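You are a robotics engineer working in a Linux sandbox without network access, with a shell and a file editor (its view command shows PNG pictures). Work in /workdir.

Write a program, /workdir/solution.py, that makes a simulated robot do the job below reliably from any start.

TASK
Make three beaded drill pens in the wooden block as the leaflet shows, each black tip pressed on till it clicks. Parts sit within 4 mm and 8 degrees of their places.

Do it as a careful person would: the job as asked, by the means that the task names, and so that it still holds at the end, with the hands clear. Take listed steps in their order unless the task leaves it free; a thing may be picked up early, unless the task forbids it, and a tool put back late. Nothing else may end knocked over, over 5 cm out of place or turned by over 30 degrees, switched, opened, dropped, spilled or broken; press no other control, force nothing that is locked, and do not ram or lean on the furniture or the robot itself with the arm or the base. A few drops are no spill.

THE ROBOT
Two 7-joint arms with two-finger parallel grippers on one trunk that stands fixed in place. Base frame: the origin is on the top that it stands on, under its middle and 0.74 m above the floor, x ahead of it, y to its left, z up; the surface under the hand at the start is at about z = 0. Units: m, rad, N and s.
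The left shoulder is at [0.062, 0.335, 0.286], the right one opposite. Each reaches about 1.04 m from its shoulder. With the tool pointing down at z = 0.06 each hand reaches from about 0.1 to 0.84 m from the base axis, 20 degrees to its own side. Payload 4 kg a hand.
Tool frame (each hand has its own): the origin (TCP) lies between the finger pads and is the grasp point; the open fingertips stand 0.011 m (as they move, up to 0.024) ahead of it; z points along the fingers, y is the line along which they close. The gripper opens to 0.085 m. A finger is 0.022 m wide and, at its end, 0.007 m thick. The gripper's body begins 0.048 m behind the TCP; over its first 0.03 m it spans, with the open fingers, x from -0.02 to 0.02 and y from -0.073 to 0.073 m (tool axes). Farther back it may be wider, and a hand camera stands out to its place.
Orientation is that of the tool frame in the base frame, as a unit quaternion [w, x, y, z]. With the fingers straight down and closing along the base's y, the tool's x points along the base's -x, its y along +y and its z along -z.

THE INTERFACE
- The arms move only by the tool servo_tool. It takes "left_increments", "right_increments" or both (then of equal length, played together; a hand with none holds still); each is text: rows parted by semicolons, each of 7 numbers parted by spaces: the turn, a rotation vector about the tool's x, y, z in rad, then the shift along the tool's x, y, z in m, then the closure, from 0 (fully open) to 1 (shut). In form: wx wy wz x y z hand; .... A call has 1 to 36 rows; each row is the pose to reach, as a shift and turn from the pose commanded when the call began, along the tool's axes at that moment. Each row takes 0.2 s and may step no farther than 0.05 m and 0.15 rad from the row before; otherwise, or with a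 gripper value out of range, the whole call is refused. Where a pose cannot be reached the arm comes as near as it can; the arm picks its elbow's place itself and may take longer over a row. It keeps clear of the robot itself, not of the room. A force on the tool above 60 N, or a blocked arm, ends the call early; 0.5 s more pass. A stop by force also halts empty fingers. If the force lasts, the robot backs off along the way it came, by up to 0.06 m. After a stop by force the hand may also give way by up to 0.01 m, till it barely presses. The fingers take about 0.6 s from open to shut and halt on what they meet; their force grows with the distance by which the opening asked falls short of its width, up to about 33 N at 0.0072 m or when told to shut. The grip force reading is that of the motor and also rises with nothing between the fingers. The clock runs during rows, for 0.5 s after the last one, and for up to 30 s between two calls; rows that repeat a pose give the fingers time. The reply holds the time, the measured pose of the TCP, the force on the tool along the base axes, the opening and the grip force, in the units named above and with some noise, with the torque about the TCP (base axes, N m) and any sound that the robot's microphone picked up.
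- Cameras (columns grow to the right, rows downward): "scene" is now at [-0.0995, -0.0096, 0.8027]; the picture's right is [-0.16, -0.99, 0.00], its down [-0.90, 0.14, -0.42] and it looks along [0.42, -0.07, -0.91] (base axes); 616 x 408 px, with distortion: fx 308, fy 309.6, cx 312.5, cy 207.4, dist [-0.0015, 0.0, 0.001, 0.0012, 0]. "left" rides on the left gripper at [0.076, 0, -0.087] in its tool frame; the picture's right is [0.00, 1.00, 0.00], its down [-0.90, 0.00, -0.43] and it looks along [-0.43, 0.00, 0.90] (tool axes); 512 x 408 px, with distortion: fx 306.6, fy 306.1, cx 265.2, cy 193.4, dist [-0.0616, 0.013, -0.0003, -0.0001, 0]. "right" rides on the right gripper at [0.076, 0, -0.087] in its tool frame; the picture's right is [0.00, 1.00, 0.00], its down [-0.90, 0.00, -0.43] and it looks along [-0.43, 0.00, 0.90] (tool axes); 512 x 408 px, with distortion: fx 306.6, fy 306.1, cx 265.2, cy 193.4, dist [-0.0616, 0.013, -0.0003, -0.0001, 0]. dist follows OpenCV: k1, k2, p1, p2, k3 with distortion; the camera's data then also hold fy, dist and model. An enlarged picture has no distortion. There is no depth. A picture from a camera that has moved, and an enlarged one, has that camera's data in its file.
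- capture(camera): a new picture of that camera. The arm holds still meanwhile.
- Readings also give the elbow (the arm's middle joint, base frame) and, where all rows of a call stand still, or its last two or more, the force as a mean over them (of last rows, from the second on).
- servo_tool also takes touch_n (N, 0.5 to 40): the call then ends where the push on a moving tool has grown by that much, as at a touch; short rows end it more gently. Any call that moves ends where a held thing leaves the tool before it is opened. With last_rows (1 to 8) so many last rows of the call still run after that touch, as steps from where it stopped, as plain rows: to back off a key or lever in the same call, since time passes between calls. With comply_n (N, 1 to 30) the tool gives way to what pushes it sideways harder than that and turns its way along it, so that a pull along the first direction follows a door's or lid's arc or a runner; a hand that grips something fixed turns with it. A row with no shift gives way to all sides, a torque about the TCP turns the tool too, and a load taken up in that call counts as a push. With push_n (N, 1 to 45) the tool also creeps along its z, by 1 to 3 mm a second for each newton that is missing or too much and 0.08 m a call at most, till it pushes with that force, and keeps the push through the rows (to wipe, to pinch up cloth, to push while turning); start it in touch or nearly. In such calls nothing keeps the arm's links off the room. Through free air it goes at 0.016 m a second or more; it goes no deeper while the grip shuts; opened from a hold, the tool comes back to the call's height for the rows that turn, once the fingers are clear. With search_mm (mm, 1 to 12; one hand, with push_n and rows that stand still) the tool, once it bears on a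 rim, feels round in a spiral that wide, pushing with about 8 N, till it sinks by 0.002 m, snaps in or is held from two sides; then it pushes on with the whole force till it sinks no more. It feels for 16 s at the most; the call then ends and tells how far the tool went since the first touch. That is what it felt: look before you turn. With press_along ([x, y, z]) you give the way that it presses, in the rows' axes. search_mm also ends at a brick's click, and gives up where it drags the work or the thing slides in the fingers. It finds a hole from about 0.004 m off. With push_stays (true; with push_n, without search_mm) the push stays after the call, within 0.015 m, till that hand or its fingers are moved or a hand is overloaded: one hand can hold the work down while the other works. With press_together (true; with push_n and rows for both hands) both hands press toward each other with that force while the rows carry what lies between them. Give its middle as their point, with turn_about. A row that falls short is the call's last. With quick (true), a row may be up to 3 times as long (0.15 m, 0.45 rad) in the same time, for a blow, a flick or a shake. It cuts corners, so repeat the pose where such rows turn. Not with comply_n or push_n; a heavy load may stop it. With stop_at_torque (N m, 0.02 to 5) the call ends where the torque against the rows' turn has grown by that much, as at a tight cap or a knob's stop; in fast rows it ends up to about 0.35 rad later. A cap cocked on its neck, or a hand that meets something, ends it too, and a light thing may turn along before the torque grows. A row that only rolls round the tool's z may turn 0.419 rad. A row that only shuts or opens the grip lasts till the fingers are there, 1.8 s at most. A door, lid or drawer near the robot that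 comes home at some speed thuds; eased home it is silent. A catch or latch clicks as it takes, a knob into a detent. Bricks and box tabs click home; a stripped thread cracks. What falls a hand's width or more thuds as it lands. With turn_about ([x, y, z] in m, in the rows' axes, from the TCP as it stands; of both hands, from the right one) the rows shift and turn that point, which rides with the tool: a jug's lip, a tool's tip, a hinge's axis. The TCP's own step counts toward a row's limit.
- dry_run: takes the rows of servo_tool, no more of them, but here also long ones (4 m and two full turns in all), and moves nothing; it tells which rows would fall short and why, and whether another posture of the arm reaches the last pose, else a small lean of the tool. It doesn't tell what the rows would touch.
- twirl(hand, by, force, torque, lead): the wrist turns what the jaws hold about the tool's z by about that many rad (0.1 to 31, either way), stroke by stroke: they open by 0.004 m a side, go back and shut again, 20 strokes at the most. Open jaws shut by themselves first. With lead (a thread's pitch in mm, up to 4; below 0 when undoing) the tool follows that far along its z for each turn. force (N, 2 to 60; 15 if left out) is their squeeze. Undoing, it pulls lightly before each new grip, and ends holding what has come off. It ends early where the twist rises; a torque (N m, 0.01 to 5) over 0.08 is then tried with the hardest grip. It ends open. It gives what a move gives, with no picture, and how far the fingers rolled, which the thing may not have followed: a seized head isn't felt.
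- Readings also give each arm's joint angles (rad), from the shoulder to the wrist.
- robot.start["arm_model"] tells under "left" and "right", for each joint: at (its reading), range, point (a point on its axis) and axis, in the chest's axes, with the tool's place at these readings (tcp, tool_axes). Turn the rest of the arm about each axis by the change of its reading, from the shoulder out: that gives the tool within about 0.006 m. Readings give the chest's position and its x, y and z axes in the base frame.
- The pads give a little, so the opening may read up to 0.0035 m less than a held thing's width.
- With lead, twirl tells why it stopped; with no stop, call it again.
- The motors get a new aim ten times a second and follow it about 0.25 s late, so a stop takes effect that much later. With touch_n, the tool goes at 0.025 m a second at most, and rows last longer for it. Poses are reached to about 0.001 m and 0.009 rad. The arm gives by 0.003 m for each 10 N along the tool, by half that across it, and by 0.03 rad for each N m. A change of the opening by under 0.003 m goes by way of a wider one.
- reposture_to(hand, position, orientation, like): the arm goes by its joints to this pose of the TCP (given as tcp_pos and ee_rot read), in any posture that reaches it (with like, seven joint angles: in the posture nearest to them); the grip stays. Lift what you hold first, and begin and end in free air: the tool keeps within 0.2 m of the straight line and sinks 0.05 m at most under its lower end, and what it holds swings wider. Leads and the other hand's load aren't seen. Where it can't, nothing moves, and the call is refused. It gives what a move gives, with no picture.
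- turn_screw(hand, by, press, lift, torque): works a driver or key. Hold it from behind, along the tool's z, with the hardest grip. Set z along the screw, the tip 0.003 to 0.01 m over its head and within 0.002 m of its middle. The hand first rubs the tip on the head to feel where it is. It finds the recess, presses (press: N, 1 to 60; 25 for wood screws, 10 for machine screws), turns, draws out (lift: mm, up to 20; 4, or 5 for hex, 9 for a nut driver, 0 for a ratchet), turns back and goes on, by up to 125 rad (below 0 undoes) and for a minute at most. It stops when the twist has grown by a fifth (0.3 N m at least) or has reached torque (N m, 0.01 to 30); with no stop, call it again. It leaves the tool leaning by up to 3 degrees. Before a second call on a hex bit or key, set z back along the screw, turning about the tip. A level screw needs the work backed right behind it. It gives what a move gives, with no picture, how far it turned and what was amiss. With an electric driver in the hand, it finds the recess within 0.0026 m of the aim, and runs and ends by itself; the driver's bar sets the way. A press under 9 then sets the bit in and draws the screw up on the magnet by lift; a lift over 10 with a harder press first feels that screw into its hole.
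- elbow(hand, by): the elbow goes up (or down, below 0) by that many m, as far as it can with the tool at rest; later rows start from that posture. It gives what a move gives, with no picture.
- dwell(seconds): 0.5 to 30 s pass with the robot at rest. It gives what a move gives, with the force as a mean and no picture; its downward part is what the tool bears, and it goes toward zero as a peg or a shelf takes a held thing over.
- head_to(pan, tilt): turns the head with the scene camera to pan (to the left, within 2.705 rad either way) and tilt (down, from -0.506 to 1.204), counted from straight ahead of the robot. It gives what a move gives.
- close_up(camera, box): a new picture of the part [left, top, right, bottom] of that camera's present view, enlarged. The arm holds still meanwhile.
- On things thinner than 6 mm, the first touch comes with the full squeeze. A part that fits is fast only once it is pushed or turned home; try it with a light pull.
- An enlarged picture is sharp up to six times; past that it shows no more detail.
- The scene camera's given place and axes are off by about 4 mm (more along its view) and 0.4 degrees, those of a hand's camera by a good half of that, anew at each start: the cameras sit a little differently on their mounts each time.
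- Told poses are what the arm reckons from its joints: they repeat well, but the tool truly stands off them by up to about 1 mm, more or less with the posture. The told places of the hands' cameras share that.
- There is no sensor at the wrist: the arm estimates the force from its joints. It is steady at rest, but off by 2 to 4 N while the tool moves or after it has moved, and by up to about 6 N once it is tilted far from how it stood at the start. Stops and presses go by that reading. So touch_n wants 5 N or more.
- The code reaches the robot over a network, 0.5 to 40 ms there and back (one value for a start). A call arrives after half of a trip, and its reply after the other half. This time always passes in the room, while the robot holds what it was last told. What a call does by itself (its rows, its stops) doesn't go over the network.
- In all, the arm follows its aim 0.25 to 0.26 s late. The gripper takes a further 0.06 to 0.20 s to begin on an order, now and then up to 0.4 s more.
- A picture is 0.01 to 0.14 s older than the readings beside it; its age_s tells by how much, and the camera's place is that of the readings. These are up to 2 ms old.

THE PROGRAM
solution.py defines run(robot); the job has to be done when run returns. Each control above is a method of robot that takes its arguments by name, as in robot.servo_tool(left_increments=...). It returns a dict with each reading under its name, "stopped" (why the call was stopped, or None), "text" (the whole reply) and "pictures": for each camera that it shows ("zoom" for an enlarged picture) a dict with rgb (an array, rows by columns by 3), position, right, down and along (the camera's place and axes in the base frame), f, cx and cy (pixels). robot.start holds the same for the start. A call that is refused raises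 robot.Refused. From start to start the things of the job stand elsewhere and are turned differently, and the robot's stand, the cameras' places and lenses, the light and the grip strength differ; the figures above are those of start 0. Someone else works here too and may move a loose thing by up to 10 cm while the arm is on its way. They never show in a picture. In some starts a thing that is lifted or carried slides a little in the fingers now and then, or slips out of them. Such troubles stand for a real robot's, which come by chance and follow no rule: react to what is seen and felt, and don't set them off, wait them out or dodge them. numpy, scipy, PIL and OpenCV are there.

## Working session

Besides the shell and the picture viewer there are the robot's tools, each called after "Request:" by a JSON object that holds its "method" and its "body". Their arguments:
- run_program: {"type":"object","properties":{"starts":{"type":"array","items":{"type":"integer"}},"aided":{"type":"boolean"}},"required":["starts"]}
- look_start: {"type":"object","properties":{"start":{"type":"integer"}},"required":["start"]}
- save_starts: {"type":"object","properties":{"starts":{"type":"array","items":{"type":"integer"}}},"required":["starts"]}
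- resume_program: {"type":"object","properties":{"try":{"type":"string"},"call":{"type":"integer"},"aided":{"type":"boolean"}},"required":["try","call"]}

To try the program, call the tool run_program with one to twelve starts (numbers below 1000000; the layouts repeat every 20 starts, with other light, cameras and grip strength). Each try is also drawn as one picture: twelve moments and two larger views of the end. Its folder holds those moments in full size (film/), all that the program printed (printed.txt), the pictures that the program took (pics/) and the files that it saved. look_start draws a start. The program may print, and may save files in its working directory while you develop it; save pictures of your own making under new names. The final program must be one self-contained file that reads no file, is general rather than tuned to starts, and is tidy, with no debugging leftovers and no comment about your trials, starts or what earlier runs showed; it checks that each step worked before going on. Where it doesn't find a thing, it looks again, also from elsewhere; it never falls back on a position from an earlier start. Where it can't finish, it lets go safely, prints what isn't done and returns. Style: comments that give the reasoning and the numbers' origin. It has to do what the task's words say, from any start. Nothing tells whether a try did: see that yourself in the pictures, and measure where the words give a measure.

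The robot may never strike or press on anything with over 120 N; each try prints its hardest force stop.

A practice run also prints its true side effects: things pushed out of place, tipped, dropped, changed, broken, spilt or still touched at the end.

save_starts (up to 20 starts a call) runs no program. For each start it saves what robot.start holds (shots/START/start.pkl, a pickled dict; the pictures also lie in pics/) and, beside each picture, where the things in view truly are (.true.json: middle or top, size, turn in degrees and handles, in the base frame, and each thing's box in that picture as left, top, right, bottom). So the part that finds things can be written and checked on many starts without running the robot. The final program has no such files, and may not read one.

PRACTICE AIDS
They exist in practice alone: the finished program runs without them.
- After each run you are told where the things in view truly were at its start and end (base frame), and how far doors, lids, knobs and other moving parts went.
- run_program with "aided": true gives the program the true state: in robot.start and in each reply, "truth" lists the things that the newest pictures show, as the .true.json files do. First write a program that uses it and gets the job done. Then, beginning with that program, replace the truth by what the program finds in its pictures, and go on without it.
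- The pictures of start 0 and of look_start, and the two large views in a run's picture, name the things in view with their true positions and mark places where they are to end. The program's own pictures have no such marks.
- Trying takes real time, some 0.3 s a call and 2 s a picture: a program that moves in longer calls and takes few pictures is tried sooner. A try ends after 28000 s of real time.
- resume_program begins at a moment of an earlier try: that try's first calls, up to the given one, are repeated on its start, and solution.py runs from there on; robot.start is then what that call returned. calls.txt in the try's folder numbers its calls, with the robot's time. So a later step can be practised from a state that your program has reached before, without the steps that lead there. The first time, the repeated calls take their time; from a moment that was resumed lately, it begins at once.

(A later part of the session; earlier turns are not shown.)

Request:
{"method": "run_program", "body": {"starts": [42,46,55,58,43,44,53,30,31,34,36,37]}}

```text
start 42: the program ran to its end; ended at 869 s after 723 calls; force stops 0; side effects: none; picture: runs/025_start42/film.png
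truly, at the start (base frame, m): silver pen barrel middle [0.236, 0.425, 0.034], turned 90.0 degrees; lilac pen grip middle [0.387, 0.416, 0.026], turned -130.0 degrees; red bead middle [0.383, 0.078, 0.017], turned -165.0 degrees; orange bead middle [0.33, 0.043, 0.016], turned -107.0 degrees; yellow bead middle [0.227, -0.105, 0.017], turned -46.0 degrees; silver pen barrel middle [0.236, 0.365, 0.034], turned 90.0 degrees; lilac pen grip middle [0.368, 0.296, 0.026], turned -59.0 degrees; green bead middle [0.402, 0.027, 0.017], turned 16.0 degrees; teal bead middle [0.409, -0.215, 0.016], turned 97.0 degrees; blue bead middle [0.14, -0.118, 0.008], turned -138.0 degrees; silver pen barrel middle [0.236, 0.305, 0.034], turned 90.0 degrees; lilac pen grip middle [0.328, 0.403, 0.026], turned -90.0 degrees; purple bead middle [0.371, 0.191, 0.017], turned 50.0 degrees; pink bead middle [0.127, 0.271, 0.007], turned 111.0 degrees; white bead middle [0.15, 0.057, 0.008], turned 45.0 degrees; black placer tip middle [0.175, -0.27, 0.012], turned -36.0 degrees
truly, at the end (base frame, m): silver pen barrel middle [0.268, 0.078, 0.078], turned 68.0 degrees; lilac pen grip middle [0.267, 0.143, 0.069], turned 173.0 degrees; red bead middle [0.267, 0.208, 0.095], turned -151.0 degrees; orange bead middle [0.267, 0.208, 0.109], turned -90.0 degrees; yellow bead middle [0.267, 0.208, 0.123], turned -29.0 degrees; silver pen barrel middle [0.267, 0.143, 0.078], turned 69.0 degrees; lilac pen grip middle [0.267, 0.078, 0.069], turned 3.0 degrees; green bead middle [0.267, 0.143, 0.095], turned 27.0 degrees; blue bead middle [0.267, 0.143, 0.123], turned -117.0 degrees; silver pen barrel middle [0.267, 0.208, 0.078], turned 53.0 degrees; lilac pen grip middle [0.267, 0.208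, 0.069], turned -58.0 degrees; purple bead middle [0.268, 0.078, 0.095], turned 33.0 degrees; pink bead middle [0.268, 0.078, 0.109], turned 91.0 degrees; white bead middle [0.268, 0.078, 0.123], turned 30.0 degrees; black placer tip middle [0.268, 0.078, 0.143], turned -92.0 degrees; black placer tip middle [0.267, 0.143, 0.142], turned -90.0 degrees
Pen 2, teal bead: the right arm didn't arrive: stopped in row 7 (right hand): the held thing left the tool; the commanded pose is now the measured one.

start 46: the program ran to its end; ended at 984 s after 833 calls; force stops 0; side effects: none; picture: runs/025_start46/film.png
truly, at the start (base frame, m): silver pen barrel middle [0.236, 0.425, 0.034], turned 90.0 degrees; lilac pen grip middle [0.397, 0.372, 0.026], turned 121.0 degrees; red bead middle [0.258, -0.265, 0.008], turned 80.0 degrees; orange bead middle [0.23, -0.045, 0.016], turned 91.0 degrees; yellow bead middle [0.108, 0.134, 0.008], turned 102.0 degrees; silver pen barrel middle [0.236, 0.365, 0.034], turned 90.0 degrees; lilac pen grip middle [0.386, 0.315, 0.026], turned -56.0 degrees; green bead middle [0.386, -0.235, 0.017], turned 99.0 degrees; teal bead middle [0.398, -0.057, 0.016], turned -40.0 degrees; blue bead middle [0.153, -0.07, 0.008], turned 118.0 degrees; silver pen barrel middle [0.236, 0.305, 0.034], turned 90.0 degrees; purple bead middle [0.27, -0.114, 0.017], turned -34.0 degrees; pink bead middle [0.355, 0.246, 0.016], turned 47.0 degrees; white bead middle [0.36, 0.187, 0.017], turned 141.0 degrees; black placer tip middle [0.408, -0.133, 0.021], turned 116.0 degrees; black placer tip middle [0.085, -0.235, 0.012], turned 112.0 degrees
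truly, at the end (base frame, m): silver pen barrel middle [0.236, 0.424, 0.034], turned 90.0 degrees; lilac pen grip middle [0.397, 0.372, 0.026], turned 121.0 degrees; red bead middle [0.265, 0.211, 0.095], turned 117.0 degrees; orange bead middle [0.265, 0.211, 0.109], turned 134.0 degrees; yellow bead middle [0.265, 0.211, 0.123], turned 88.0 degrees; silver pen barrel middle [0.273, 0.304, 0.034], turned -91.0 degrees; lilac pen grip middle [0.265, 0.211, 0.069], turned -59.0 degrees; green bead middle [0.386, -0.235, 0.017], turned 99.0 degrees; teal bead middle [0.398, -0.057, 0.016], turned -40.0 degrees; blue bead middle [0.153, -0.07, 0.008], turned 118.0 degrees; silver pen barrel middle [0.265, 0.21, 0.078], turned 53.0 degrees; purple bead middle [0.27, -0.114, 0.017], turned -34.0 degrees; pink bead middle [0.355, 0.246, 0.016], turned 47.0 degrees; white bead middle [0.36, 0.187, 0.017], turned 141.0 degrees; black placer tip middle [0.265, 0.21, 0.143], turned 88.0 degrees; black placer tip middle [0.085, -0.235, 0.012], turned 112.0 degrees
Pen 2, silver barrel: the right arm finds no free way.
Pen 2, silver barrel: the right arm finds no free way.
Pen 2, silver barrel: the right arm finds no free way.
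Pen 2, silver barrel: the right arm finds no free way.
Pen 2, silver barrel: the right arm finds no free way.
Pen 2, silver barrel: the right arm finds no free way.
Pen 3, silver barrel: the right arm finds no free way.
Pen 3, silver barrel: the right arm finds no free way.
Pen 3, silver barrel: the right arm finds no free way.
Pen 3, silver barrel: the right arm finds no free way.
Pen 3, silver barrel: the right arm finds no free way.
Pen 3, silver barrel: the right arm finds no free way.
Pen 3, silver barrel: the right arm finds no free way.
Not done: pen 2 from the left lacks its silver barrel, lilac grip, green bead, teal bead, blue bead, black tip
Not done: pen 3 from the left lacks its silver barrel, lilac grip, purple bead, pink bead, white bead, black tip

start 55: the program ran to its end; ended at 873 s after 718 calls; force stops 0; side effects: none; picture: runs/025_start55/film.png
truly, at the start (base frame, m): silver pen barrel middle [0.236, 0.425, 0.034], turned 90.0 degrees; lilac pen grip middle [0.402, 0.495, 0.026], turned 20.0 degrees; red bead middle [0.211, -0.245, 0.017], turned -142.0 degrees; orange bead middle [0.274, -0.036, 0.016], turned -43.0 degrees; yellow bead middle [0.327, 0.181, 0.017], turned 136.0 degrees; silver pen barrel middle [0.236, 0.365, 0.034], turned 90.0 degrees; green bead middle [0.183, 0.087, 0.017], turned 7.0 degrees; teal bead middle [0.378, -0.303, 0.007], turned -51.0 degrees; blue bead middle [0.32, -0.174, 0.017], turned 36.0 degrees; silver pen barrel middle [0.236, 0.305, 0.034], turned 90.0 degrees; lilac pen grip middle [0.419, 0.29, 0.026], turned 73.0 degrees; purple bead middle [0.331, -0.307, 0.008], turned 99.0 degrees; pink bead middle [0.13, 0.268, 0.007], turned -179.0 degrees; white bead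 middle [0.351, 0.047, 0.017], turned -139.0 degrees; black placer tip middle [0.188, -0.088, 0.021], turned -101.0 degrees; black placer tip middle [0.396, -0.09, 0.021], turned 106.0 degrees
truly, at the end (base frame, m): lilac pen grip middle [0.276, 0.191, 0.069], turned -89.0 degrees; orange bead middle [0.276, 0.192, 0.109], turned -6.0 degrees; yellow bead middle [0.276, 0.192, 0.123], turned 145.0 degrees; silver pen barrel middle [0.269, 0.127, 0.078], turned 62.0 degrees; lilac pen grip middle [0.262, 0.062, 0.069], turned 33.0 degrees; green bead middle [0.269, 0.126, 0.095], turned -4.0 degrees; blue bead middle [0.269, 0.126, 0.123], turned 84.0 degrees; lilac pen grip middle [0.269, 0.126, 0.069], turned 61.0 degrees; purple bead middle [0.262, 0.061, 0.095], turned 81.0 degrees; pink bead middle [0.262, 0.062, 0.109], turned 174.0 degrees; white bead middle [0.262, 0.062, 0.123], turned -158.0 degrees; black placer tip middle [0.276, 0.191, 0.143], turned -96.0 degrees; black placer tip middle [0.269, 0.127, 0.142], turned 84.0 degrees; black placer tip middle [0.262, 0.062, 0.143], turned 83.0 degrees; pink t-shirt middle [0.264, 0.685, 0.036], its own corners (two of the hem, then the upper outer ends) [[0.257, 0.749, 0.005], [0.244, 0.717, 0.006], [0.282, 0.607, 0.005], [0.232, 0.763, 0.006]], the middle of its top edge [0.296, 0.745, 0.037], 20% lying open; white washing basket middle [0.365, 0.69, 0.03], turned -90.0 degrees
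Pen 1, red bead: the pen isn't where it was.

start 58: the program ran to its end; ended at 838 s after 682 calls; force stops 0; side effects: none; picture: runs/025_start58/film.png
truly, at the start (base frame, m): silver pen barrel middle [0.236, 0.375, 0.034], turned 90.0 degrees; lilac pen grip middle [0.329, 0.411, 0.026], turned -50.0 degrees; red bead middle [0.348, -0.281, 0.017], turned -22.0 degrees; orange bead middle [0.301, -0.138, 0.016], turned -42.0 degrees; yellow bead middle [0.252, -0.199, 0.017], turned 90.0 degrees; silver pen barrel middle [0.236, 0.315, 0.034], turned 90.0 degrees; lilac pen grip middle [0.151, 0.232, 0.017], turned 168.0 degrees; green bead middle [0.386, -0.148, 0.017], turned -118.0 degrees; teal bead middle [0.123, -0.056, 0.007], turned -128.0 degrees; blue bead middle [0.177, -0.319, 0.008], turned 87.0 degrees; silver pen barrel middle [0.236, 0.255, 0.034], turned 90.0 degrees; lilac pen grip middle [0.346, 0.349, 0.026], turned -167.0 degrees; purple bead middle [0.363, -0.026, 0.017], turned -178.0 degrees; pink bead middle [0.15, 0.139, 0.007], turned -119.0 degrees; white bead middle [0.245, -0.339, 0.008], turned 106.0 degrees; black placer tip middle [0.375, -0.379, 0.012], turned 176.0 degrees
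truly, at the end (base frame, m): silver pen barrel middle [0.265, 0.03, 0.078], turned 37.0 degrees; lilac pen grip middle [0.265, 0.16, 0.069], turned -18.0 degrees; silver pen barrel middle [0.265, 0.095, 0.078], turned 51.0 degrees; lilac pen grip middle [0.265, 0.03, 0.069], turned 135.0 degrees; green bead middle [0.265, 0.095, 0.095], turned -90.0 degrees; teal bead middle [0.265, 0.095, 0.109], turned -90.0 degrees; silver pen barrel middle [0.265, 0.16, 0.078], turned 38.0 degrees; lilac pen grip middle [0.265, 0.095, 0.069], turned -137.0 degrees; purple bead middle [0.265, 0.03, 0.095], turned -152.0 degrees; pink bead middle [0.265, 0.03, 0.109], turned -135.0 degrees; white bead middle [0.265, 0.03, 0.123], turned 58.0 degrees; black placer tip middle [0.265, 0.16, 0.142], turned -90.0 degrees; black placer tip middle [0.265, 0.095, 0.143], turned -90.0 degrees; black placer tip middle [0.265, 0.03, 0.143], turned -90.0 degrees; pink t-shirt middle [0.264, 0.635, 0.036], its own corners (two of the hem, then the upper outer ends) [[0.257, 0.699, 0.005], [0.244, 0.667, 0.006], [0.282, 0.557, 0.005], [0.232, 0.713, 0.006]], the middle of its top edge [0.296, 0.695, 0.037], 20% lying open; white washing basket middle [0.365, 0.64, 0.03], turned -90.0 degrees

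start 43: the program ran to its end; ended at 888 s after 693 calls; force stops 0; side effects: none; picture: runs/025_start43/film.png
truly, at the start (base frame, m): silver pen barrel middle [0.286, 0.225, 0.034], turned 90.0 degrees; lilac pen grip middle [0.468, 0.362, 0.014], turned 131.0 degrees; red bead middle [0.467, -0.152, 0.017], turned 113.0 degrees; orange bead middle [0.46, 0.094, 0.016], turned -20.0 degrees; yellow bead middle [0.441, -0.087, 0.017], turned -157.0 degrees; silver pen barrel middle [0.286, 0.165, 0.034], turned 90.0 degrees; lilac pen grip middle [0.421, 0.054, 0.026], turned 133.0 degrees; green bead middle [0.234, -0.335, 0.017], turned 48.0 degrees; teal bead middle [0.186, -0.27, 0.007], turned -133.0 degrees; blue bead middle [0.474, -0.046, 0.017], turned 45.0 degrees; silver pen barrel middle [0.286, 0.105, 0.034], turned 90.0 degrees; lilac pen grip middle [0.463, 0.233, 0.026], turned 49.0 degrees; purple bead middle [0.203, -0.136, 0.008], turned 94.0 degrees; pink bead middle [0.354, -0.35, 0.016], turned 148.0 degrees; white bead middle [0.205, -0.201, 0.008], turned 62.0 degrees; black placer tip middle [0.437, -0.421, 0.021], turned 94.0 degrees
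truly, at the end (base frame, m): silver pen barrel middle [0.315, -0.12, 0.078], turned 19.0 degrees; lilac pen grip middle [0.315, -0.12, 0.069], turned -13.0 degrees; red bead middle [0.315, 0.011, 0.095], turned 150.0 degrees; orange bead middle [0.315, 0.01, 0.109], turned -46.0 degrees; yellow bead middle [0.315, 0.011, 0.123], turned -152.0 degrees; silver pen barrel middle [0.315, -0.055, 0.078], turned 35.0 degrees; lilac pen grip middle [0.315, 0.01, 0.069], turned 117.0 degrees; blue bead middle [0.315, -0.055, 0.123], turned 36.0 degrees; silver pen barrel middle [0.315, 0.01, 0.078], turned 26.0 degrees; lilac pen grip middle [0.316, -0.055, 0.069], turned -27.0 degrees; purple bead middle [0.315, -0.12, 0.095], turned -60.0 degrees; pink bead middle [0.314, -0.12, 0.109], turned 180.0 degrees; white bead middle [0.315, -0.12, 0.123], turned 89.0 degrees; black placer tip middle [0.315, 0.01, 0.143], turned 89.0 degrees; black placer tip middle [0.315, -0.055, 0.142], turned -90.0 degrees; black placer tip middle [0.315, -0.12, 0.142], turned 90.0 degrees

start 44: the program ran to its end; ended at 782 s after 644 calls; force stops 0; side effects: none; picture: runs/025_start44/film.png
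truly, at the start (base frame, m): silver pen barrel middle [0.286, 0.375, 0.034], turned 90.0 degrees; lilac pen grip middle [0.164, 0.249, 0.017], turned -175.0 degrees; red bead middle [0.386, -0.241, 0.017], turned -155.0 degrees; orange bead middle [0.47, 0.244, 0.016], turned -74.0 degrees; yellow bead middle [0.293, -0.244, 0.017], turned 155.0 degrees; silver pen barrel middle [0.286, 0.315, 0.034], turned 90.0 degrees; lilac pen grip middle [0.474, 0.287, 0.026], turned -52.0 degrees; green bead middle [0.448, -0.318, 0.008], turned -150.0 degrees; teal bead middle [0.354, -0.319, 0.007], turned -140.0 degrees; blue bead middle [0.461, -0.026, 0.017], turned -16.0 degrees; silver pen barrel middle [0.286, 0.255, 0.034], turned 90.0 degrees; lilac pen grip middle [0.407, 0.414, 0.026], turned -132.0 degrees; purple bead middle [0.192, -0.137, 0.008], turned 90.0 degrees; pink bead middle [0.459, -0.16, 0.016], turned 96.0 degrees; white bead middle [0.41, 0.064, 0.017], turned 96.0 degrees; black placer tip middle [0.347, -0.136, 0.021], turned -139.0 degrees
truly, at the end (base frame, m): silver pen barrel middle [0.315, 0.03, 0.078], turned 33.0 degrees; lilac pen grip middle [0.314, 0.094, 0.069], turned 144.0 degrees; red bead middle [0.315, 0.159, 0.095], turned -116.0 degrees; orange bead middle [0.315, 0.159, 0.109], turned -91.0 degrees; yellow bead middle [0.315, 0.159, 0.123], turned 179.0 degrees; silver pen barrel middle [0.315, 0.095, 0.078], turned 18.0 degrees; lilac pen grip middle [0.315, 0.029, 0.069], turned -100.0 degrees; green bead middle [0.315, 0.095, 0.095], turned -89.0 degrees; teal bead middle [0.315, 0.095, 0.109], turned -179.0 degrees; blue bead middle [0.315, 0.095, 0.123], turned 2.0 degrees; silver pen barrel middle [0.315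, 0.16, 0.078], turned 20.0 degrees; lilac pen grip middle [0.314, 0.16, 0.069], turned -165.0 degrees; purple bead middle [0.314, 0.029, 0.095], turned 28.0 degrees; pink bead middle [0.315, 0.029, 0.109], turned 91.0 degrees; white bead middle [0.315, 0.029, 0.123], turned 90.0 degrees; black placer tip middle [0.315, 0.16, 0.142], turned -90.0 degrees

start 53: the program ran to its end; ended at 752 s after 565 calls; force stops 0; side effects: none; picture: runs/025_start53/film.png
truly, at the start (base frame, m): silver pen barrel middle [0.286, 0.375, 0.034], turned 90.0 degrees; red bead middle [0.485, 0.032, 0.008], turned 23.0 degrees; orange bead middle [0.253, -0.203, 0.016], turned 54.0 degrees; yellow bead middle [0.38, -0.119, 0.017], turned -43.0 degrees; silver pen barrel middle [0.286, 0.315, 0.034], turned 90.0 degrees; lilac pen grip middle [0.421, 0.513, 0.017], turned 121.0 degrees; green bead middle [0.424, -0.293, 0.017], turned 120.0 degrees; teal bead middle [0.447, -0.099, 0.016], turned -79.0 degrees; blue bead middle [0.175, 0.052, 0.008], turned -50.0 degrees; silver pen barrel middle [0.286, 0.255, 0.034], turned 90.0 degrees; lilac pen grip middle [0.236, 0.169, 0.026], turned 160.0 degrees; purple bead middle [0.182, -0.35, 0.008], turned 96.0 degrees; pink bead middle [0.224, 0.128, 0.016], turned -157.0 degrees; white bead middle [0.139, 0.063, 0.008], turned 106.0 degrees; black placer tip middle [0.416, -0.041, 0.021], turned 52.0 degrees; black placer tip middle [0.268, -0.272, 0.021], turned -61.0 degrees
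truly, at the end (base frame, m): lilac pen grip middle [0.315, 0.03, 0.069], turned -50.0 degrees; lilac pen grip middle [0.316, 0.095, 0.069], turned 174.0 degrees; blue bead middle [0.315, 0.095, 0.123], turned 29.0 degrees; lilac pen grip middle [0.315, 0.16, 0.069], turned 145.0 degrees; purple bead middle [0.315, 0.03, 0.095], turned 90.0 degrees; pink bead middle [0.315, 0.03, 0.109], turned -179.0 degrees; white bead middle [0.139, 0.063, 0.008], turned 106.0 degrees; black placer tip middle [0.162, -0.032, 0.012], turned 71.0 degrees; black placer tip middle [0.416, -0.041, 0.021], turned 52.0 degrees; black placer tip middle [0.268, -0.272, 0.021], turned -61.0 degrees
Pen 3, white bead: the left arm finds no free way.
Pen 3, white bead: the left arm finds no free way.
Pen 3, white bead: the left arm finds no free way.
Pen 3, white bead: the left arm finds no free way.
Pen 3, white bead: the left arm finds no free way.
Pen 3, white bead: the left arm finds no free way.
Pen 3, white bead: the left arm finds no free way.
Pen 1, black tip: the left arm finds no free way.
Pen 1, black tip: the left arm finds no free way.
Pen 1, black tip: the left arm finds no free way.
Pen 1, black tip: the left arm finds no free way.
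Pen 1, black tip: the left arm finds no free way.
Pen 1, black tip: the left arm finds no free way.
Pen 1, black tip: the left arm finds no free way.
Pen 2, black tip: the left arm finds no free way.
Pen 2, black tip: the left arm finds no free way.
Pen 2, black tip: the left arm finds no free way.
Pen 2, black tip: the left arm finds no free way.
Pen 2, black tip: the left arm finds no free way.
Pen 2, black tip: the left arm finds no free way.
Pen 2, black tip: the left arm finds no free way.
Stopped: the left arm finds no free way.
Not done: pen 1 from the left lacks its black tip
Not done: pen 2 from the left lacks its black tip
Not done: pen 3 from the left lacks its white bead, black tip

start 30: the program ran to its end; ended at 8 s after 2 calls; force stops 0; side effects: none; picture: runs/025_start30/film.png
truly, at the start (base frame, m): silver pen barrel middle [0.286, 0.275, 0.034], turned 90.0 degrees; lilac pen grip middle [0.474, 0.405, 0.017], turned 68.0 degrees; red bead middle [0.276, -0.415, 0.008], turned -28.0 degrees; orange bead middle [0.381, 0.131, 0.016], turned -20.0 degrees; yellow bead middle [0.338, -0.378, 0.017], turned -179.0 degrees; silver pen barrel middle [0.286, 0.215, 0.034], turned 90.0 degrees; lilac pen grip middle [0.219, 0.084, 0.026], turned -86.0 degrees; green bead middle [0.179, -0.245, 0.008], turned -132.0 degrees; teal bead middle [0.237, -0.295, 0.016], turned -161.0 degrees; blue bead middle [0.168, -0.101, 0.008], turned -167.0 degrees; silver pen barrel middle [0.286, 0.155, 0.034], turned 90.0 degrees; lilac pen grip middle [0.447, 0.323, 0.026], turned -88.0 degrees; purple bead middle [0.217, -0.052, 0.017], turned -131.0 degrees; pink bead middle [0.365, -0.308, 0.016], turned -23.0 degrees; white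 bead middle [0.388, -0.043, 0.017], turned 174.0 degrees; black placer tip middle [0.449, -0.35, 0.021], turned 101.0 degrees
truly, at the end (base frame, m): silver pen barrel middle [0.286, 0.275, 0.034], turned 90.0 degrees; lilac pen grip middle [0.474, 0.405, 0.017], turned 68.0 degrees; red bead middle [0.276, -0.415, 0.008], turned -28.0 degrees; orange bead middle [0.381, 0.131, 0.016], turned -20.0 degrees; yellow bead middle [0.338, -0.378, 0.017], turned -179.0 degrees; silver pen barrel middle [0.286, 0.215, 0.034], turned 90.0 degrees; lilac pen grip middle [0.219, 0.084, 0.026], turned -86.0 degrees; green bead middle [0.179, -0.245, 0.008], turned -132.0 degrees; teal bead middle [0.237, -0.295, 0.016], turned -161.0 degrees; blue bead middle [0.168, -0.101, 0.008], turned -167.0 degrees; silver pen barrel middle [0.286, 0.155, 0.034], turned 90.0 degrees; lilac pen grip middle [0.447, 0.323, 0.026], turned -88.0 degrees; purple bead middle [0.217, -0.052, 0.017], turned -131.0 degrees; pink bead middle [0.365, -0.308, 0.016], turned -23.0 degrees; white bead middle [0.388, -0.043, 0.017], turned 174.0 degrees; black placer tip middle [0.449, -0.35, 0.021], turned 101.0 degrees
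Stopped: the right arm finds no free way.
Stopped: the right arm finds no free way.
Not done: pen 1 from the left lacks its silver barrel, lilac grip, red bead, orange bead, yellow bead, black tip
Not done: pen 2 from the left lacks its silver barrel, lilac grip, green bead, teal bead, blue bead, black tip
Not done: pen 3 from the left lacks its silver barrel, lilac grip, purple bead, pink bead, white bead, black tip

start 31: the program ran to its end; ended at 732 s after 620 calls; force stops 0; side effects: none; picture: runs/025_start31/film.png
truly, at the start (base frame, m): silver pen barrel middle [0.286, 0.325, 0.034], turned 90.0 degrees; lilac pen grip middle [0.095, 0.118, 0.017], turned 51.0 degrees; red bead middle [0.455, -0.144, 0.017], turned -64.0 degrees; orange bead middle [0.407, -0.343, 0.016], turned 2.0 degrees; yellow bead middle [0.37, 0.06, 0.017], turned -3.0 degrees; silver pen barrel middle [0.286, 0.265, 0.034], turned 90.0 degrees; lilac pen grip middle [0.39, 0.129, 0.026], turned -7.0 degrees; green bead middle [0.414, -0.01, 0.017], turned -99.0 degrees; teal bead middle [0.227, 0.001, 0.016], turned -36.0 degrees; blue bead middle [0.398, -0.099, 0.017], turned -128.0 degrees; silver pen barrel middle [0.286, 0.205, 0.034], turned 90.0 degrees; lilac pen grip middle [0.243, 0.367, 0.026], turned -1.0 degrees; purple bead middle [0.468, -0.028, 0.017], turned -134.0 degrees; pink bead middle [0.313, -0.335, 0.016], turned 78.0 degrees; white bead middle [0.366, -0.134, 0.017], turned -105.0 degrees; black placer tip middle [0.33, -0.111, 0.021], turned 123.0 degrees
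truly, at the end (base frame, m): silver pen barrel middle [0.315, -0.02, 0.078], turned 21.0 degrees; lilac pen grip middle [0.316, -0.02, 0.069], turned 54.0 degrees; red bead middle [0.315, 0.11, 0.095], turned -3.0 degrees; orange bead middle [0.315, 0.11, 0.109], turned 90.0 degrees; yellow bead middle [0.315, 0.11, 0.123], turned 2.0 degrees; silver pen barrel middle [0.315, 0.045, 0.078], turned 39.0 degrees; lilac pen grip middle [0.315, 0.045, 0.069], turned -26.0 degrees; green bead middle [0.315, 0.045, 0.095], turned -90.0 degrees; teal bead middle [0.315, 0.045, 0.109], turned -45.0 degrees; blue bead middle [0.315, 0.045, 0.123], turned -89.0 degrees; silver pen barrel middle [0.315, 0.11, 0.078], turned 39.0 degrees; lilac pen grip middle [0.315, 0.11, 0.069], turned 6.0 degrees; purple bead middle [0.315, -0.02, 0.095], turned -116.0 degrees; pink bead middle [0.316, -0.02, 0.109], turned 89.0 degrees; white bead middle [0.315, -0.02, 0.123], turned -92.0 degrees; black placer tip middle [0.315, 0.11, 0.142], turned -89.0 degrees

start 34: the program ran to its end; ended at 712 s after 605 calls; force stops 0; side effects: none; picture: runs/025_start34/film.png
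truly, at the start (base frame, m): silver pen barrel middle [0.286, 0.375, 0.034], turned 90.0 degrees; lilac pen grip middle [0.406, 0.307, 0.026], turned -116.0 degrees; red bead middle [0.461, -0.18, 0.017], turned -145.0 degrees; orange bead middle [0.408, 0.096, 0.016], turned -127.0 degrees; yellow bead middle [0.201, -0.139, 0.008], turned -117.0 degrees; silver pen barrel middle [0.286, 0.315, 0.034], turned 90.0 degrees; lilac pen grip middle [0.351, 0.488, 0.026], turned -56.0 degrees; green bead middle [0.469, -0.016, 0.017], turned 31.0 degrees; teal bead middle [0.235, 0.094, 0.016], turned -118.0 degrees; blue bead middle [0.422, -0.293, 0.017], turned -107.0 degrees; silver pen barrel middle [0.286, 0.255, 0.034], turned 90.0 degrees; lilac pen grip middle [0.369, 0.139, 0.026], turned 144.0 degrees; purple bead middle [0.37, 0.075, 0.017], turned 115.0 degrees; pink bead middle [0.322, -0.378, 0.007], turned -119.0 degrees; white bead middle [0.323, -0.193, 0.017], turned -138.0 degrees; black placer tip middle [0.431, -0.047, 0.021], turned 177.0 degrees
truly, at the end (base frame, m): silver pen barrel middle [0.315, 0.03, 0.078], turned 45.0 degrees; lilac pen grip middle [0.315, 0.161, 0.069], turned -107.0 degrees; red bead middle [0.315, 0.16, 0.095], turned -63.0 degrees; orange bead middle [0.315, 0.16, 0.109], turned -135.0 degrees; silver pen barrel middle [0.315, 0.095, 0.078], turned 49.0 degrees; lilac pen grip middle [0.315, 0.095, 0.069], turned -139.0 degrees; green bead middle [0.314, 0.096, 0.095], turned -3.0 degrees; teal bead middle [0.314, 0.095, 0.109], turned -135.0 degrees; silver pen barrel middle [0.315, 0.16, 0.078], turned 34.0 degrees; lilac pen grip middle [0.316, 0.03, 0.069], turned 142.0 degrees; purple bead middle [0.315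, 0.031, 0.095], turned 125.0 degrees; pink bead middle [0.315, 0.03, 0.109], turned -135.0 degrees; white bead middle [0.315, 0.031, 0.123], turned -84.0 degrees; black placer tip middle [0.315, 0.095, 0.142], turned -91.0 degrees; black placer tip middle [0.315, 0.16, 0.143], turned -90.0 degrees; black placer tip middle [0.315, 0.03, 0.143], turned -91.0 degrees
Pen 2, black tip: the left arm didn't arrive: stopped (left hand): the held thing left the tool; the commanded pose is now the measured one.

start 36: the program ran to its end; ended at 757 s after 648 calls; force stops 0; side effects: none; picture: runs/025_start36/film.png
truly, at the start (base frame, m): silver pen barrel middle [0.286, 0.275, 0.034], turned 90.0 degrees; lilac pen grip middle [0.396, 0.307, 0.026], turned 0.0 degrees; red bead middle [0.233, -0.098, 0.017], turned 120.0 degrees; orange bead middle [0.267, -0.364, 0.016], turned -90.0 degrees; yellow bead middle [0.435, -0.046, 0.017], turned 140.0 degrees; silver pen barrel middle [0.286, 0.215, 0.034], turned 90.0 degrees; lilac pen grip middle [0.072, 0.198, 0.017], turned -75.0 degrees; green bead middle [0.306, -0.416, 0.008], turned 112.0 degrees; teal bead middle [0.459, -0.18, 0.016], turned -60.0 degrees; silver pen barrel middle [0.286, 0.155, 0.034], turned 90.0 degrees; lilac pen grip middle [0.217, 0.077, 0.026], turned -15.0 degrees; purple bead middle [0.404, -0.084, 0.017], turned -24.0 degrees; pink bead middle [0.424, 0.068, 0.016], turned -26.0 degrees; white bead middle [0.207, -0.27, 0.008], turned 67.0 degrees; black placer tip middle [0.406, -0.354, 0.021], turned -66.0 degrees; black placer tip middle [0.396, -0.239, 0.021], turned 158.0 degrees
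truly, at the end (base frame, m): silver pen barrel middle [0.315, -0.07, 0.078], turned 37.0 degrees; lilac pen grip middle [0.315, 0.06, 0.069], turned -12.0 degrees; red bead middle [0.315, 0.06, 0.095], turned 123.0 degrees; orange bead middle [0.315, 0.06, 0.109], turned -90.0 degrees; yellow bead middle [0.315, 0.06, 0.123], turned 151.0 degrees; silver pen barrel middle [0.315, -0.005, 0.078], turned 24.0 degrees; lilac pen grip middle [0.315, -0.07, 0.069], turned -149.0 degrees; green bead middle [0.315, -0.005, 0.095], turned 95.0 degrees; teal bead middle [0.315, -0.005, 0.109], turned -45.0 degrees; blue bead middle [0.316, -0.005, 0.123], turned 27.0 degrees; silver pen barrel middle [0.315, 0.06, 0.078], turned 39.0 degrees; lilac pen grip middle [0.315, -0.005, 0.069], turned -16.0 degrees; purple bead middle [0.315, -0.07, 0.095], turned -30.0 degrees; pink bead middle [0.315, -0.07, 0.109], turned -46.0 degrees; white bead middle [0.315, -0.07, 0.123], turned 90.0 degrees; black placer tip middle [0.315, 0.06, 0.143], turned -91.0 degrees
Pen 1, lilac grip: the left arm didn't arrive: stopped in row 7 (left hand): the held thing left the tool; the commanded pose is now the measured one.

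start 37: the program ran to its end; ended at 8 s after 2 calls; force stops 0; side effects: none; picture: runs/025_start37/film.png
truly, at the start (base frame, m): silver pen barrel middle [0.287, 0.274, 0.034], turned 90.0 degrees; lilac pen grip middle [0.397, 0.412, 0.014], turned -14.0 degrees; red bead middle [0.445, -0.271, 0.017], turned -45.0 degrees; orange bead middle [0.201, 0.058, 0.007], turned -3.0 degrees; yellow bead middle [0.36, -0.475, 0.008], turned 172.0 degrees; silver pen barrel middle [0.287, 0.214, 0.034], turned 90.0 degrees; lilac pen grip middle [0.069, 0.232, 0.017], turned -157.0 degrees; green bead middle [0.432, -0.351, 0.017], turned 2.0 degrees; teal bead middle [0.165, -0.301, 0.007], turned 66.0 degrees; blue bead middle [0.359, -0.433, 0.008], turned 5.0 degrees; silver pen barrel middle [0.287, 0.154, 0.034], turned 90.0 degrees; lilac pen grip middle [0.241, 0.326, 0.026], turned 125.0 degrees; purple bead middle [0.398, -0.216, 0.017], turned -43.0 degrees; pink bead middle [0.29, -0.42, 0.007], turned 0.0 degrees; white bead middle [0.34, -0.377, 0.017], turned 93.0 degrees; black placer tip middle [0.134, -0.238, 0.012], turned 101.0 degrees
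truly, at the end (base frame, m): silver pen barrel middle [0.287, 0.274, 0.034], turned 90.0 degrees; lilac pen grip middle [0.397, 0.412, 0.014], turned -14.0 degrees; red bead middle [0.445, -0.271, 0.017], turned -45.0 degrees; orange bead middle [0.201, 0.058, 0.007], turned -3.0 degrees; yellow bead middle [0.36, -0.475, 0.008], turned 172.0 degrees; silver pen barrel middle [0.287, 0.214, 0.034], turned 90.0 degrees; lilac pen grip middle [0.069, 0.232, 0.017], turned -157.0 degrees; green bead middle [0.432, -0.351, 0.017], turned 2.0 degrees; teal bead middle [0.165, -0.301, 0.007], turned 66.0 degrees; blue bead middle [0.359, -0.433, 0.008], turned 5.0 degrees; silver pen barrel middle [0.287, 0.154, 0.034], turned 90.0 degrees; lilac pen grip middle [0.241, 0.326, 0.026], turned 125.0 degrees; purple bead middle [0.398, -0.216, 0.017], turned -43.0 degrees; pink bead middle [0.29, -0.42, 0.007], turned 0.0 degrees; white bead middle [0.34, -0.377, 0.017], turned 93.0 degrees; black placer tip middle [0.134, -0.238, 0.012], turned 101.0 degrees
Stopped: the right arm finds no free way.
Stopped: the right arm finds no free way.
Not done: pen 1 from the left lacks its silver barrel, lilac grip, red bead, orange bead, yellow bead, black tip
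Not done: pen 2 from the left lacks its silver barrel, lilac grip, green bead, teal bead, blue bead, black tip
Not done: pen 3 from the left lacks its silver barrel, lilac grip, purple bead, pink bead, white bead, black tip
```

```bash
cd /workdir; cat runs/025_start30/trace.txt | cut -c1-200; cat runs/025_start30/calls.txt; grep -v "fit#" runs/025_start46/trace.txt | grep -B12 -m1 -A6 "no free way" | cut -c1-200; echo; grep -v "fit#" runs/025_start53/trace.txt | grep -B8 -m1 -A4 "no free way" | cut -c1-200; echo;  grep -B14 -m1 -A8 "TROUBLE" runs/025_start55/trace.txt | cut -c1-200
```

```text
   0.0    fit#1 find_block bench n=8 score 0.53 mm [ 1.2 -8.6  0. ] deg [ 0.   0.  -4.6]
   0.0    fit#2 find_leaflet other n=8 score 0.46 mm [-7.4  4.9  0. ] deg [ 0.  -0.2  1.4]
   7.9    call 2 reposture_to l {} stop: None z 359.9 F [ 1.  -1.2  0.2] w 85.1
   7.9 !! TROUBLE in make_pens - the right arm finds no free way (call 2)
   7.9 END real 13
1 2.0 s dry_run
2 7.9 s reposture_to
  86.4 add ===== pen 0 silver True (call 64) [2s cpu]
  86.4 plan_for sil[237, 365, 34]L:0.49 -> right cost 2.0 tilt 10 w3 LAY [4s cpu]
  98.0 inspect True sil[236, 364, 34]L:1.00 slope 0 
  98.0 reach_for right cost 1.8 tilt 10 w3 LAY [6s cpu]
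 105.4 grasp w 2.9 N 16 
 114.2 carry tilt 5 
 114.2 look_at None [220.9 305.5  63. ] 
 119.4 lower short 1.2 
 122.8 plan_for sil[271, 305, 34]L:0.50 -> right cost 3.3 tilt 11 w3  
 127.0 inspect True sil[267, 305, 34]L:1.00 slope 0 
 127.0 reach_for right cost 3.5 tilt 5 w3  [2s cpu]
 134.9 grasp w 2.9 N 17 
 137.6 !! TROUBLE in carry - the right arm finds no free way (call 105)
 141.1 carry tilt 5 
 141.1 look_at None [220.2 304.9  62.4] 
 146.3 lower short 0.3 
 154.9 notice lil[386,315,26]:0.67 sil[273,305,34]L:0.65 lil[398,372,26]:0.59 sil[237,425,34]L:0.59 bla[408,-134,21]:0.58 bla[84,-236,12]:0.55 ora[229,-46,16]:0.51 red[257,-266,7]:0.51 yel[108,134,8]:
 154.9 plan_for sil[273, 305, 34]L:0.65 -> right cost 4.3 tilt 5 w3  
 181.0 inspect True sil[271, 305, 34]L:1.00 slope 0 

 735.5 notice bla[416,-41,21]:0.55 bla[267,-272,21]:0.53 bla[162,-32,12]:0.53 
 735.5 look_at None [  74.7 -404.4   15.6] 
 740.1    call 558 reposture_to l {} stop: None z 120.4 F [0.7 0.1 2.2] w 30.0
 742.2 look_at left [106.3 405.6  15.6] 
 742.2 notice bla[416,-41,21]:0.55 bla[162,-32,12]:0.53 [2s cpu]
 751.8    call 563 reposture_to l {} stop: None z 135.9 F [ 1.2 -1.2  0.8] w 30.0
 752.5 look_at left [ 164.8 -374.6   15.6] 
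 752.5 notice bla[416,-41,21]:0.55 bla[162,-32,12]:0.53 
 752.5 !! TROUBLE in look_at - the left arm finds no free way (call 565)
 752.5 add ===== pen 2 white False (call 565) [15s cpu]
 752.5 add ===== pen 0 black False (call 565) 
 752.5 add ===== pen 1 black False (call 565) 
 752.5 END real 1124

 422.2    fit#39 measure_pen other n=1 score 0.67 mm [ -4.1 -19.6   0.3] deg [-0.1  0.2 -0. ]
 434.8 lower short 0.4 
 437.9    fit#40 look_on_pen grip n=1 score 0.62 mm [-0.   0.8  0.4] deg [ 0.1 -0.1 -0. ]
 437.9 look_on_pen rise 0.4 yaw 0.0 
 437.9 add ===== pen 2 lilac True (call 317) [27s cpu]
 437.9 plan_for red[210, -244, 16]:0.44 -> left cost 2.1 tilt 0 w16  
 443.0    fit#41 inspect tall n=2 score 0.76 mm [-0.5 -0.1 -0. ] deg [  0.    0.  -15.2]
 443.0    fit#42 inspect tall n=2 score 0.43 mm [-0.9  0.3 -0. ] deg [-0.   0.   8.4]
 443.0 inspect True red[210, -244, 16]:1.00 
 443.0 reach_for left cost 2.3 tilt 0 w16  
 450.4 grasp w 16.5 N 19 
 457.3 carry tilt 1 
 457.3    fit#43 measure_hold tall n=1 score 0.72 mm [-0.2 -0.1  0.3] deg [-0.1  0.1 -0.1]
 457.3    fit#44 measure_pen other n=1 score 0.08 mm [-3.   2.9  0.2] deg [-0.1  0.1 -0. ]
 457.3 !! TROUBLE in put_on_pen - the pen isn't where it was (call 337)
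 462.2 carry tilt 1 
 462.2    fit#45 measure_hold tall n=1 score 0.66 mm [ 0.1 -0.2 -0.2] deg [-0.   0.1  0. ]
 467.9 lower short 1.5 
 476.2    fit#46 survey block n=1 score 0.74 mm [  3.9 -18.2  -0. ] deg [-0.  0. -6.]
 476.2    fit#47 survey board n=2 score 0.78 mm [-0.2 -0.5  0. ] deg [ 0.  0. -0.]
 476.2 notice bla[188,-87,21]:0.59 bla[396,-90,21]:0.57 ora[274,-36,15]:0.45 tea[377,-303,6]:0.44 red[395,-15,16]:0.44 bla[157,-227,12]:0.44 pur[330,-307,7]:0.43 blu[319,-174,16]:0.43 pin[131,270,6]:0
 476.2 plan_for red[395, -15, 16]:0.44 -> right cost 1.8 tilt 0 w16  
 495.1    fit#48 inspect tall n=2 score 0.74 mm [ 0.1  0.1 -0. ] deg [ 0.  -0.  11.4]
```

```bash
cd /workdir; grep -n "" runs/025_start55/trace.txt | sed -n 1,200p | grep -v "inspect\|plan_for\|reach_for" | awk 'NR<75' | cut -c1-190; echo; grep -n "" runs/025_start53/trace.txt | grep -B6 -A10 "pen 1 blue True" | cut -c1-200
```

```text
1:   0.0    fit#1 find_block bench n=8 score 0.52 mm [-6.4  4.4 -0. ] deg [ 0.  -0.  -4.6]
2:   0.0    fit#2 find_leaflet other n=8 score 0.59 mm [-5.5 -1.6 -0. ] deg [-0.  -0.1  4.3]
3:  14.9    call 4 reposture_to r {} stop: None z 420.2 F [ 1.   0.  -1.4] w 85.1
4:  14.9 camera_correction 0.77 [-1.1  1.  -4.4] 
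5:  14.9 camera_correction 0.77 [0.  3.1 2.2] 
6:  21.7 look_at right [251.6 148.4  49. ] 
7:  21.7    fit#3 measure_bench bench n=9 score 0.65 mm [ 1.9 -2.2  0.1] deg [ 0.   0.  -0.2]
8:  26.2    fit#4 survey bench n=1 score 0.76 mm [ 1.4  3.4 -7.7] deg [0.1 0.3 0.3]
9:  26.2 notice lil[404,497,26]:0.67 lil[420,291,26]:0.66 bla[396,-90,21]:0.61 bla[188,-87,21]:0.61 sil[238,426,34]L:0.58 sil[237,366,34]L:0.57 sil[237,306,34]L:0.55 ora[274,-35,15]:0.48 bla
15:  60.5 grasp w 2.8 N 19 
16:  70.2    call 44 reposture_to r {} stop: None z 269.9 F [ 0.6 -1.3 -1.5] w 2.8
17:  73.5 carry tilt 75 
18:  78.8 look_at left [265.3 211.6  76.3] 
19:  78.8    fit#7 measure_hold barrel n=1 score 0.51 mm [-2.3  0.5 -1.5] deg [ 0.1 -0.1  0. ]
20:  78.8    fit#8 measure_pen block n=1 score 0.59 mm [ 0.3 -1.5 -0.2] deg [ 0.  -0.   0.2]
21:  86.2 lower short 1.2 
22:  89.7    fit#9 look_on_pen barrel n=1 score 0.60 mm [0.  0.  0.3] deg [ 0.   0.1 -0. ]
23:  89.7 look_on_pen rise 0.3 yaw 0.0 
24:  93.1 add ===== pen 0 silver True (call 66) 
30: 111.5 grasp w 2.8 N 18 
31: 116.8 carry tilt 7 
32: 116.8 look_at None [286.9 306.2  64.2] 
33: 122.8 lower short 0.6 
35: 130.5    call 94 reposture_to r {} stop: None z 330.1 F [ 0.9 -0.7 -0.3] w 12.0
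40: 142.4 grasp w 2.8 N 19 
41: 151.3 carry tilt 75 
42: 159.8 look_at left [264.1 145.6  76.5] 
43: 159.8    fit#14 measure_hold barrel n=1 score 0.49 mm [-0.4 -0.2 -0.7] deg [0.1 0.9 0. ]
44: 159.8    fit#15 measure_pen block n=1 score 0.75 mm [-0.9  0.1 -0.6] deg [0.  0.  0.2]
45: 167.2 lower short 0.5 
46: 170.7    fit#16 look_on_pen barrel n=1 score 0.66 mm [0.1 0.4 0. ] deg [ 0.1  0.2 -0. ]
47: 170.7 look_on_pen rise 0.0 yaw 0.0 
48: 175.7    call 129 reposture_to l {} stop: None z 359.4 F [ 0.9 -1.  -1.2] w 30.8
49: 175.7 add ===== pen 1 silver True (call 129) [9s cpu]
55: 197.4 grasp w 2.8 N 19 
56: 202.2 carry tilt 7 
57: 202.2 look_at None [286.5 305.9  63.7] 
58: 207.5 lower short 0.8 
65: 222.7 grasp w 2.8 N 18 
66: 231.6 carry tilt 85 
67: 238.5    call 173 reposture_to l {} stop: None z 219.6 F [1.5 0.4 1. ] w 30.8
68: 241.7 look_at left [265.3  81.3  76.7] 
69: 241.7    fit#22 measure_hold barrel n=1 score 0.61 mm [ 0.5 -0.7 -1.4] deg [-0.   0.1  0. ]
70: 241.7    fit#23 measure_pen block n=1 score 0.71 mm [-1.   1.  -0.2] deg [-0.   0.   0.1]
71: 248.8 lower short 1.1 
72: 252.2    fit#24 look_on_pen barrel n=1 score 0.63 mm [ 0.1  0.  -0.1] deg [ 0.2  0.1 -0. ]
73: 252.2 look_on_pen rise -0.1 yaw 0.0 
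74: 258.2 add ===== pen 2 silver True (call 190) [10s cpu]
79: 275.9 grasp w 17.9 N 18 
80: 283.1 carry tilt 0 
81: 283.1    fit#26 measure_hold grip n=1 score 0.79 mm [0.8 0.9 0.4] deg [ 0.8  0.1 -0. ]
82: 283.1    fit#27 measure_pen other n=1 score 0.56 mm [-1.6 -0.3 -0. ] deg [ 0. -0.  0.]
83: 295.2 lower short 1.0 
84: 298.4    fit#28 look_on_pen grip n=1 score 0.81 mm [-0.8  0.3  0.4] deg [-0.   0.1 -0. ]
85: 298.4 look_on_pen rise 0.4 yaw 0.0 
86: 298.4 add ===== pen 0 lilac True (call 222) [2s cpu]
93: 311.5 grasp w 17.1 N 15 
94: 317.0 carry tilt 1 
95: 317.0    fit#32 measure_hold grip n=1 score 0.79 mm [-0.2  0.1  0.4] deg [0.  0.2 0. ]
96: 317.0    fit#33 measure_pen other n=1 score 0.56 mm [-1.8  0.3  0. ] deg [-0.   0.2 -0. ]
97: 329.5 lower short 0.9 
98: 332.9    fit#34 look_on_pen grip n=1 score 0.75 mm [-0.1 -0.5 -0. ] deg [-0.3  0.  -0. ]
99: 332.9 look_on_pen rise -0.0 yaw 0.0 
100: 332.9 add ===== pen 1 lilac True (call 252) 
101: 337.2    fit#35 survey block n=1 score 0.82 mm [-0.2  0.   0. ] deg [0. 0. 0.]
102: 337.2    fit#36 survey board n=2 score 0.78 mm [ 0.2 -0.1  0. ] deg [ 0. -0. -0.]
103: 337.2 notice bla[396,-89,21]:0.58 bla[188,-87,21]:0.57 tea[377,-303,6]:0.45 ora[274,-35,15]:0.45 bla[157,-227,12]:0.45 red[210,-244,16]:0.44 pur[330,-307,8]:0.43 blu[319,-173,16]:0.41 p
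104: 355.2    call 265 reposture_to l {} stop: None z 136.2 F [-0.8 -0.2  0.4] w 25.5
105: 358.4 look_at left [116.3 456.6  16.1] 
106: 358.4 notice bla[396,-89,21]:0.58 bla[188,-87,21]:0.57 tea[377,-303,6]:0.45 ora[274,-35,15]:0.45 bla[157,-227,12]:0.45 red[210,-244,16]:0.44 pur[330,-307,8]:0.43 blu[319,-173,16]:0.41 p
107: 371.0    call 272 reposture_to l {} stop: None z 180.2 F [-0.2  0.4 -1.1] w 30.5
108: 373.9 look_at left [ 24.7 -83.1  16.1] 
109: 373.9 notice bla[396,-89,21]:0.58 bla[188,-87,21]:0.57 tea[377,-303,6]:0.45 ora[274,-35,15]:0.45 bla[157,-227,12]:0.45 red[210,-244,16]:0.44 pur[330,-307,8]:0.43 blu[319,-173,16]:0.41 p
110: 389.3 look_at right [ 86.2 396.7  16.1] 

227: 705.4 carry tilt 75 
228: 705.4    fit#88 measure_hold tall n=1 score 0.72 mm [-0.4  0.3 -0.4] deg [-0.6 -1.2 -0.1]
229: 705.4    fit#89 measure_pen other n=1 score 0.45 mm [-0.3 -0.2 -0.1] deg [ 0.3 -0.5 -0. ]
230: 712.7 lower short 5.9 
231: 716.1    fit#90 look_on_pen tall n=1 score 0.68 mm [ 0.1 -0.2 -0.3] deg [-0.3 -0.1 -0.2]
232: 716.1 look_on_pen rise -0.3 yaw -0.2 
233: 716.1 add ===== pen 1 blue True (call 542) [4s cpu]
234: 721.1    fit#91 survey block n=1 score 0.76 mm [-0.1 -0.1 -0. ] deg [ 0.   0.  -0.1]
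235: 721.1    fit#92 survey board n=2 score 0.72 mm [-0.  0. -0.] deg [-0.  0.  0.]
236: 721.1 notice bla[416,-41,21]:0.55 bla[267,-272,21]:0.53 bla[162,-32,12]:0.53 [7s cpu]
237: 735.5 look_at left [106.4 465.6  15.6] 
238: 735.5 notice bla[416,-41,21]:0.55 bla[267,-272,21]:0.53 bla[162,-32,12]:0.53 
239: 735.5 look_at None [  74.7 -404.4   15.6] 
240: 740.1    call 558 reposture_to l {} stop: None z 120.4 F [0.7 0.1 2.2] w 30.0
241: 742.2 look_at left [106.3 405.6  15.6] 
242: 742.2 notice bla[416,-41,21]:0.55 bla[162,-32,12]:0.53 [2s cpu]
243: 751.8    call 563 reposture_to l {} stop: None z 135.9 F [ 1.2 -1.2  0.8] w 30.0
```

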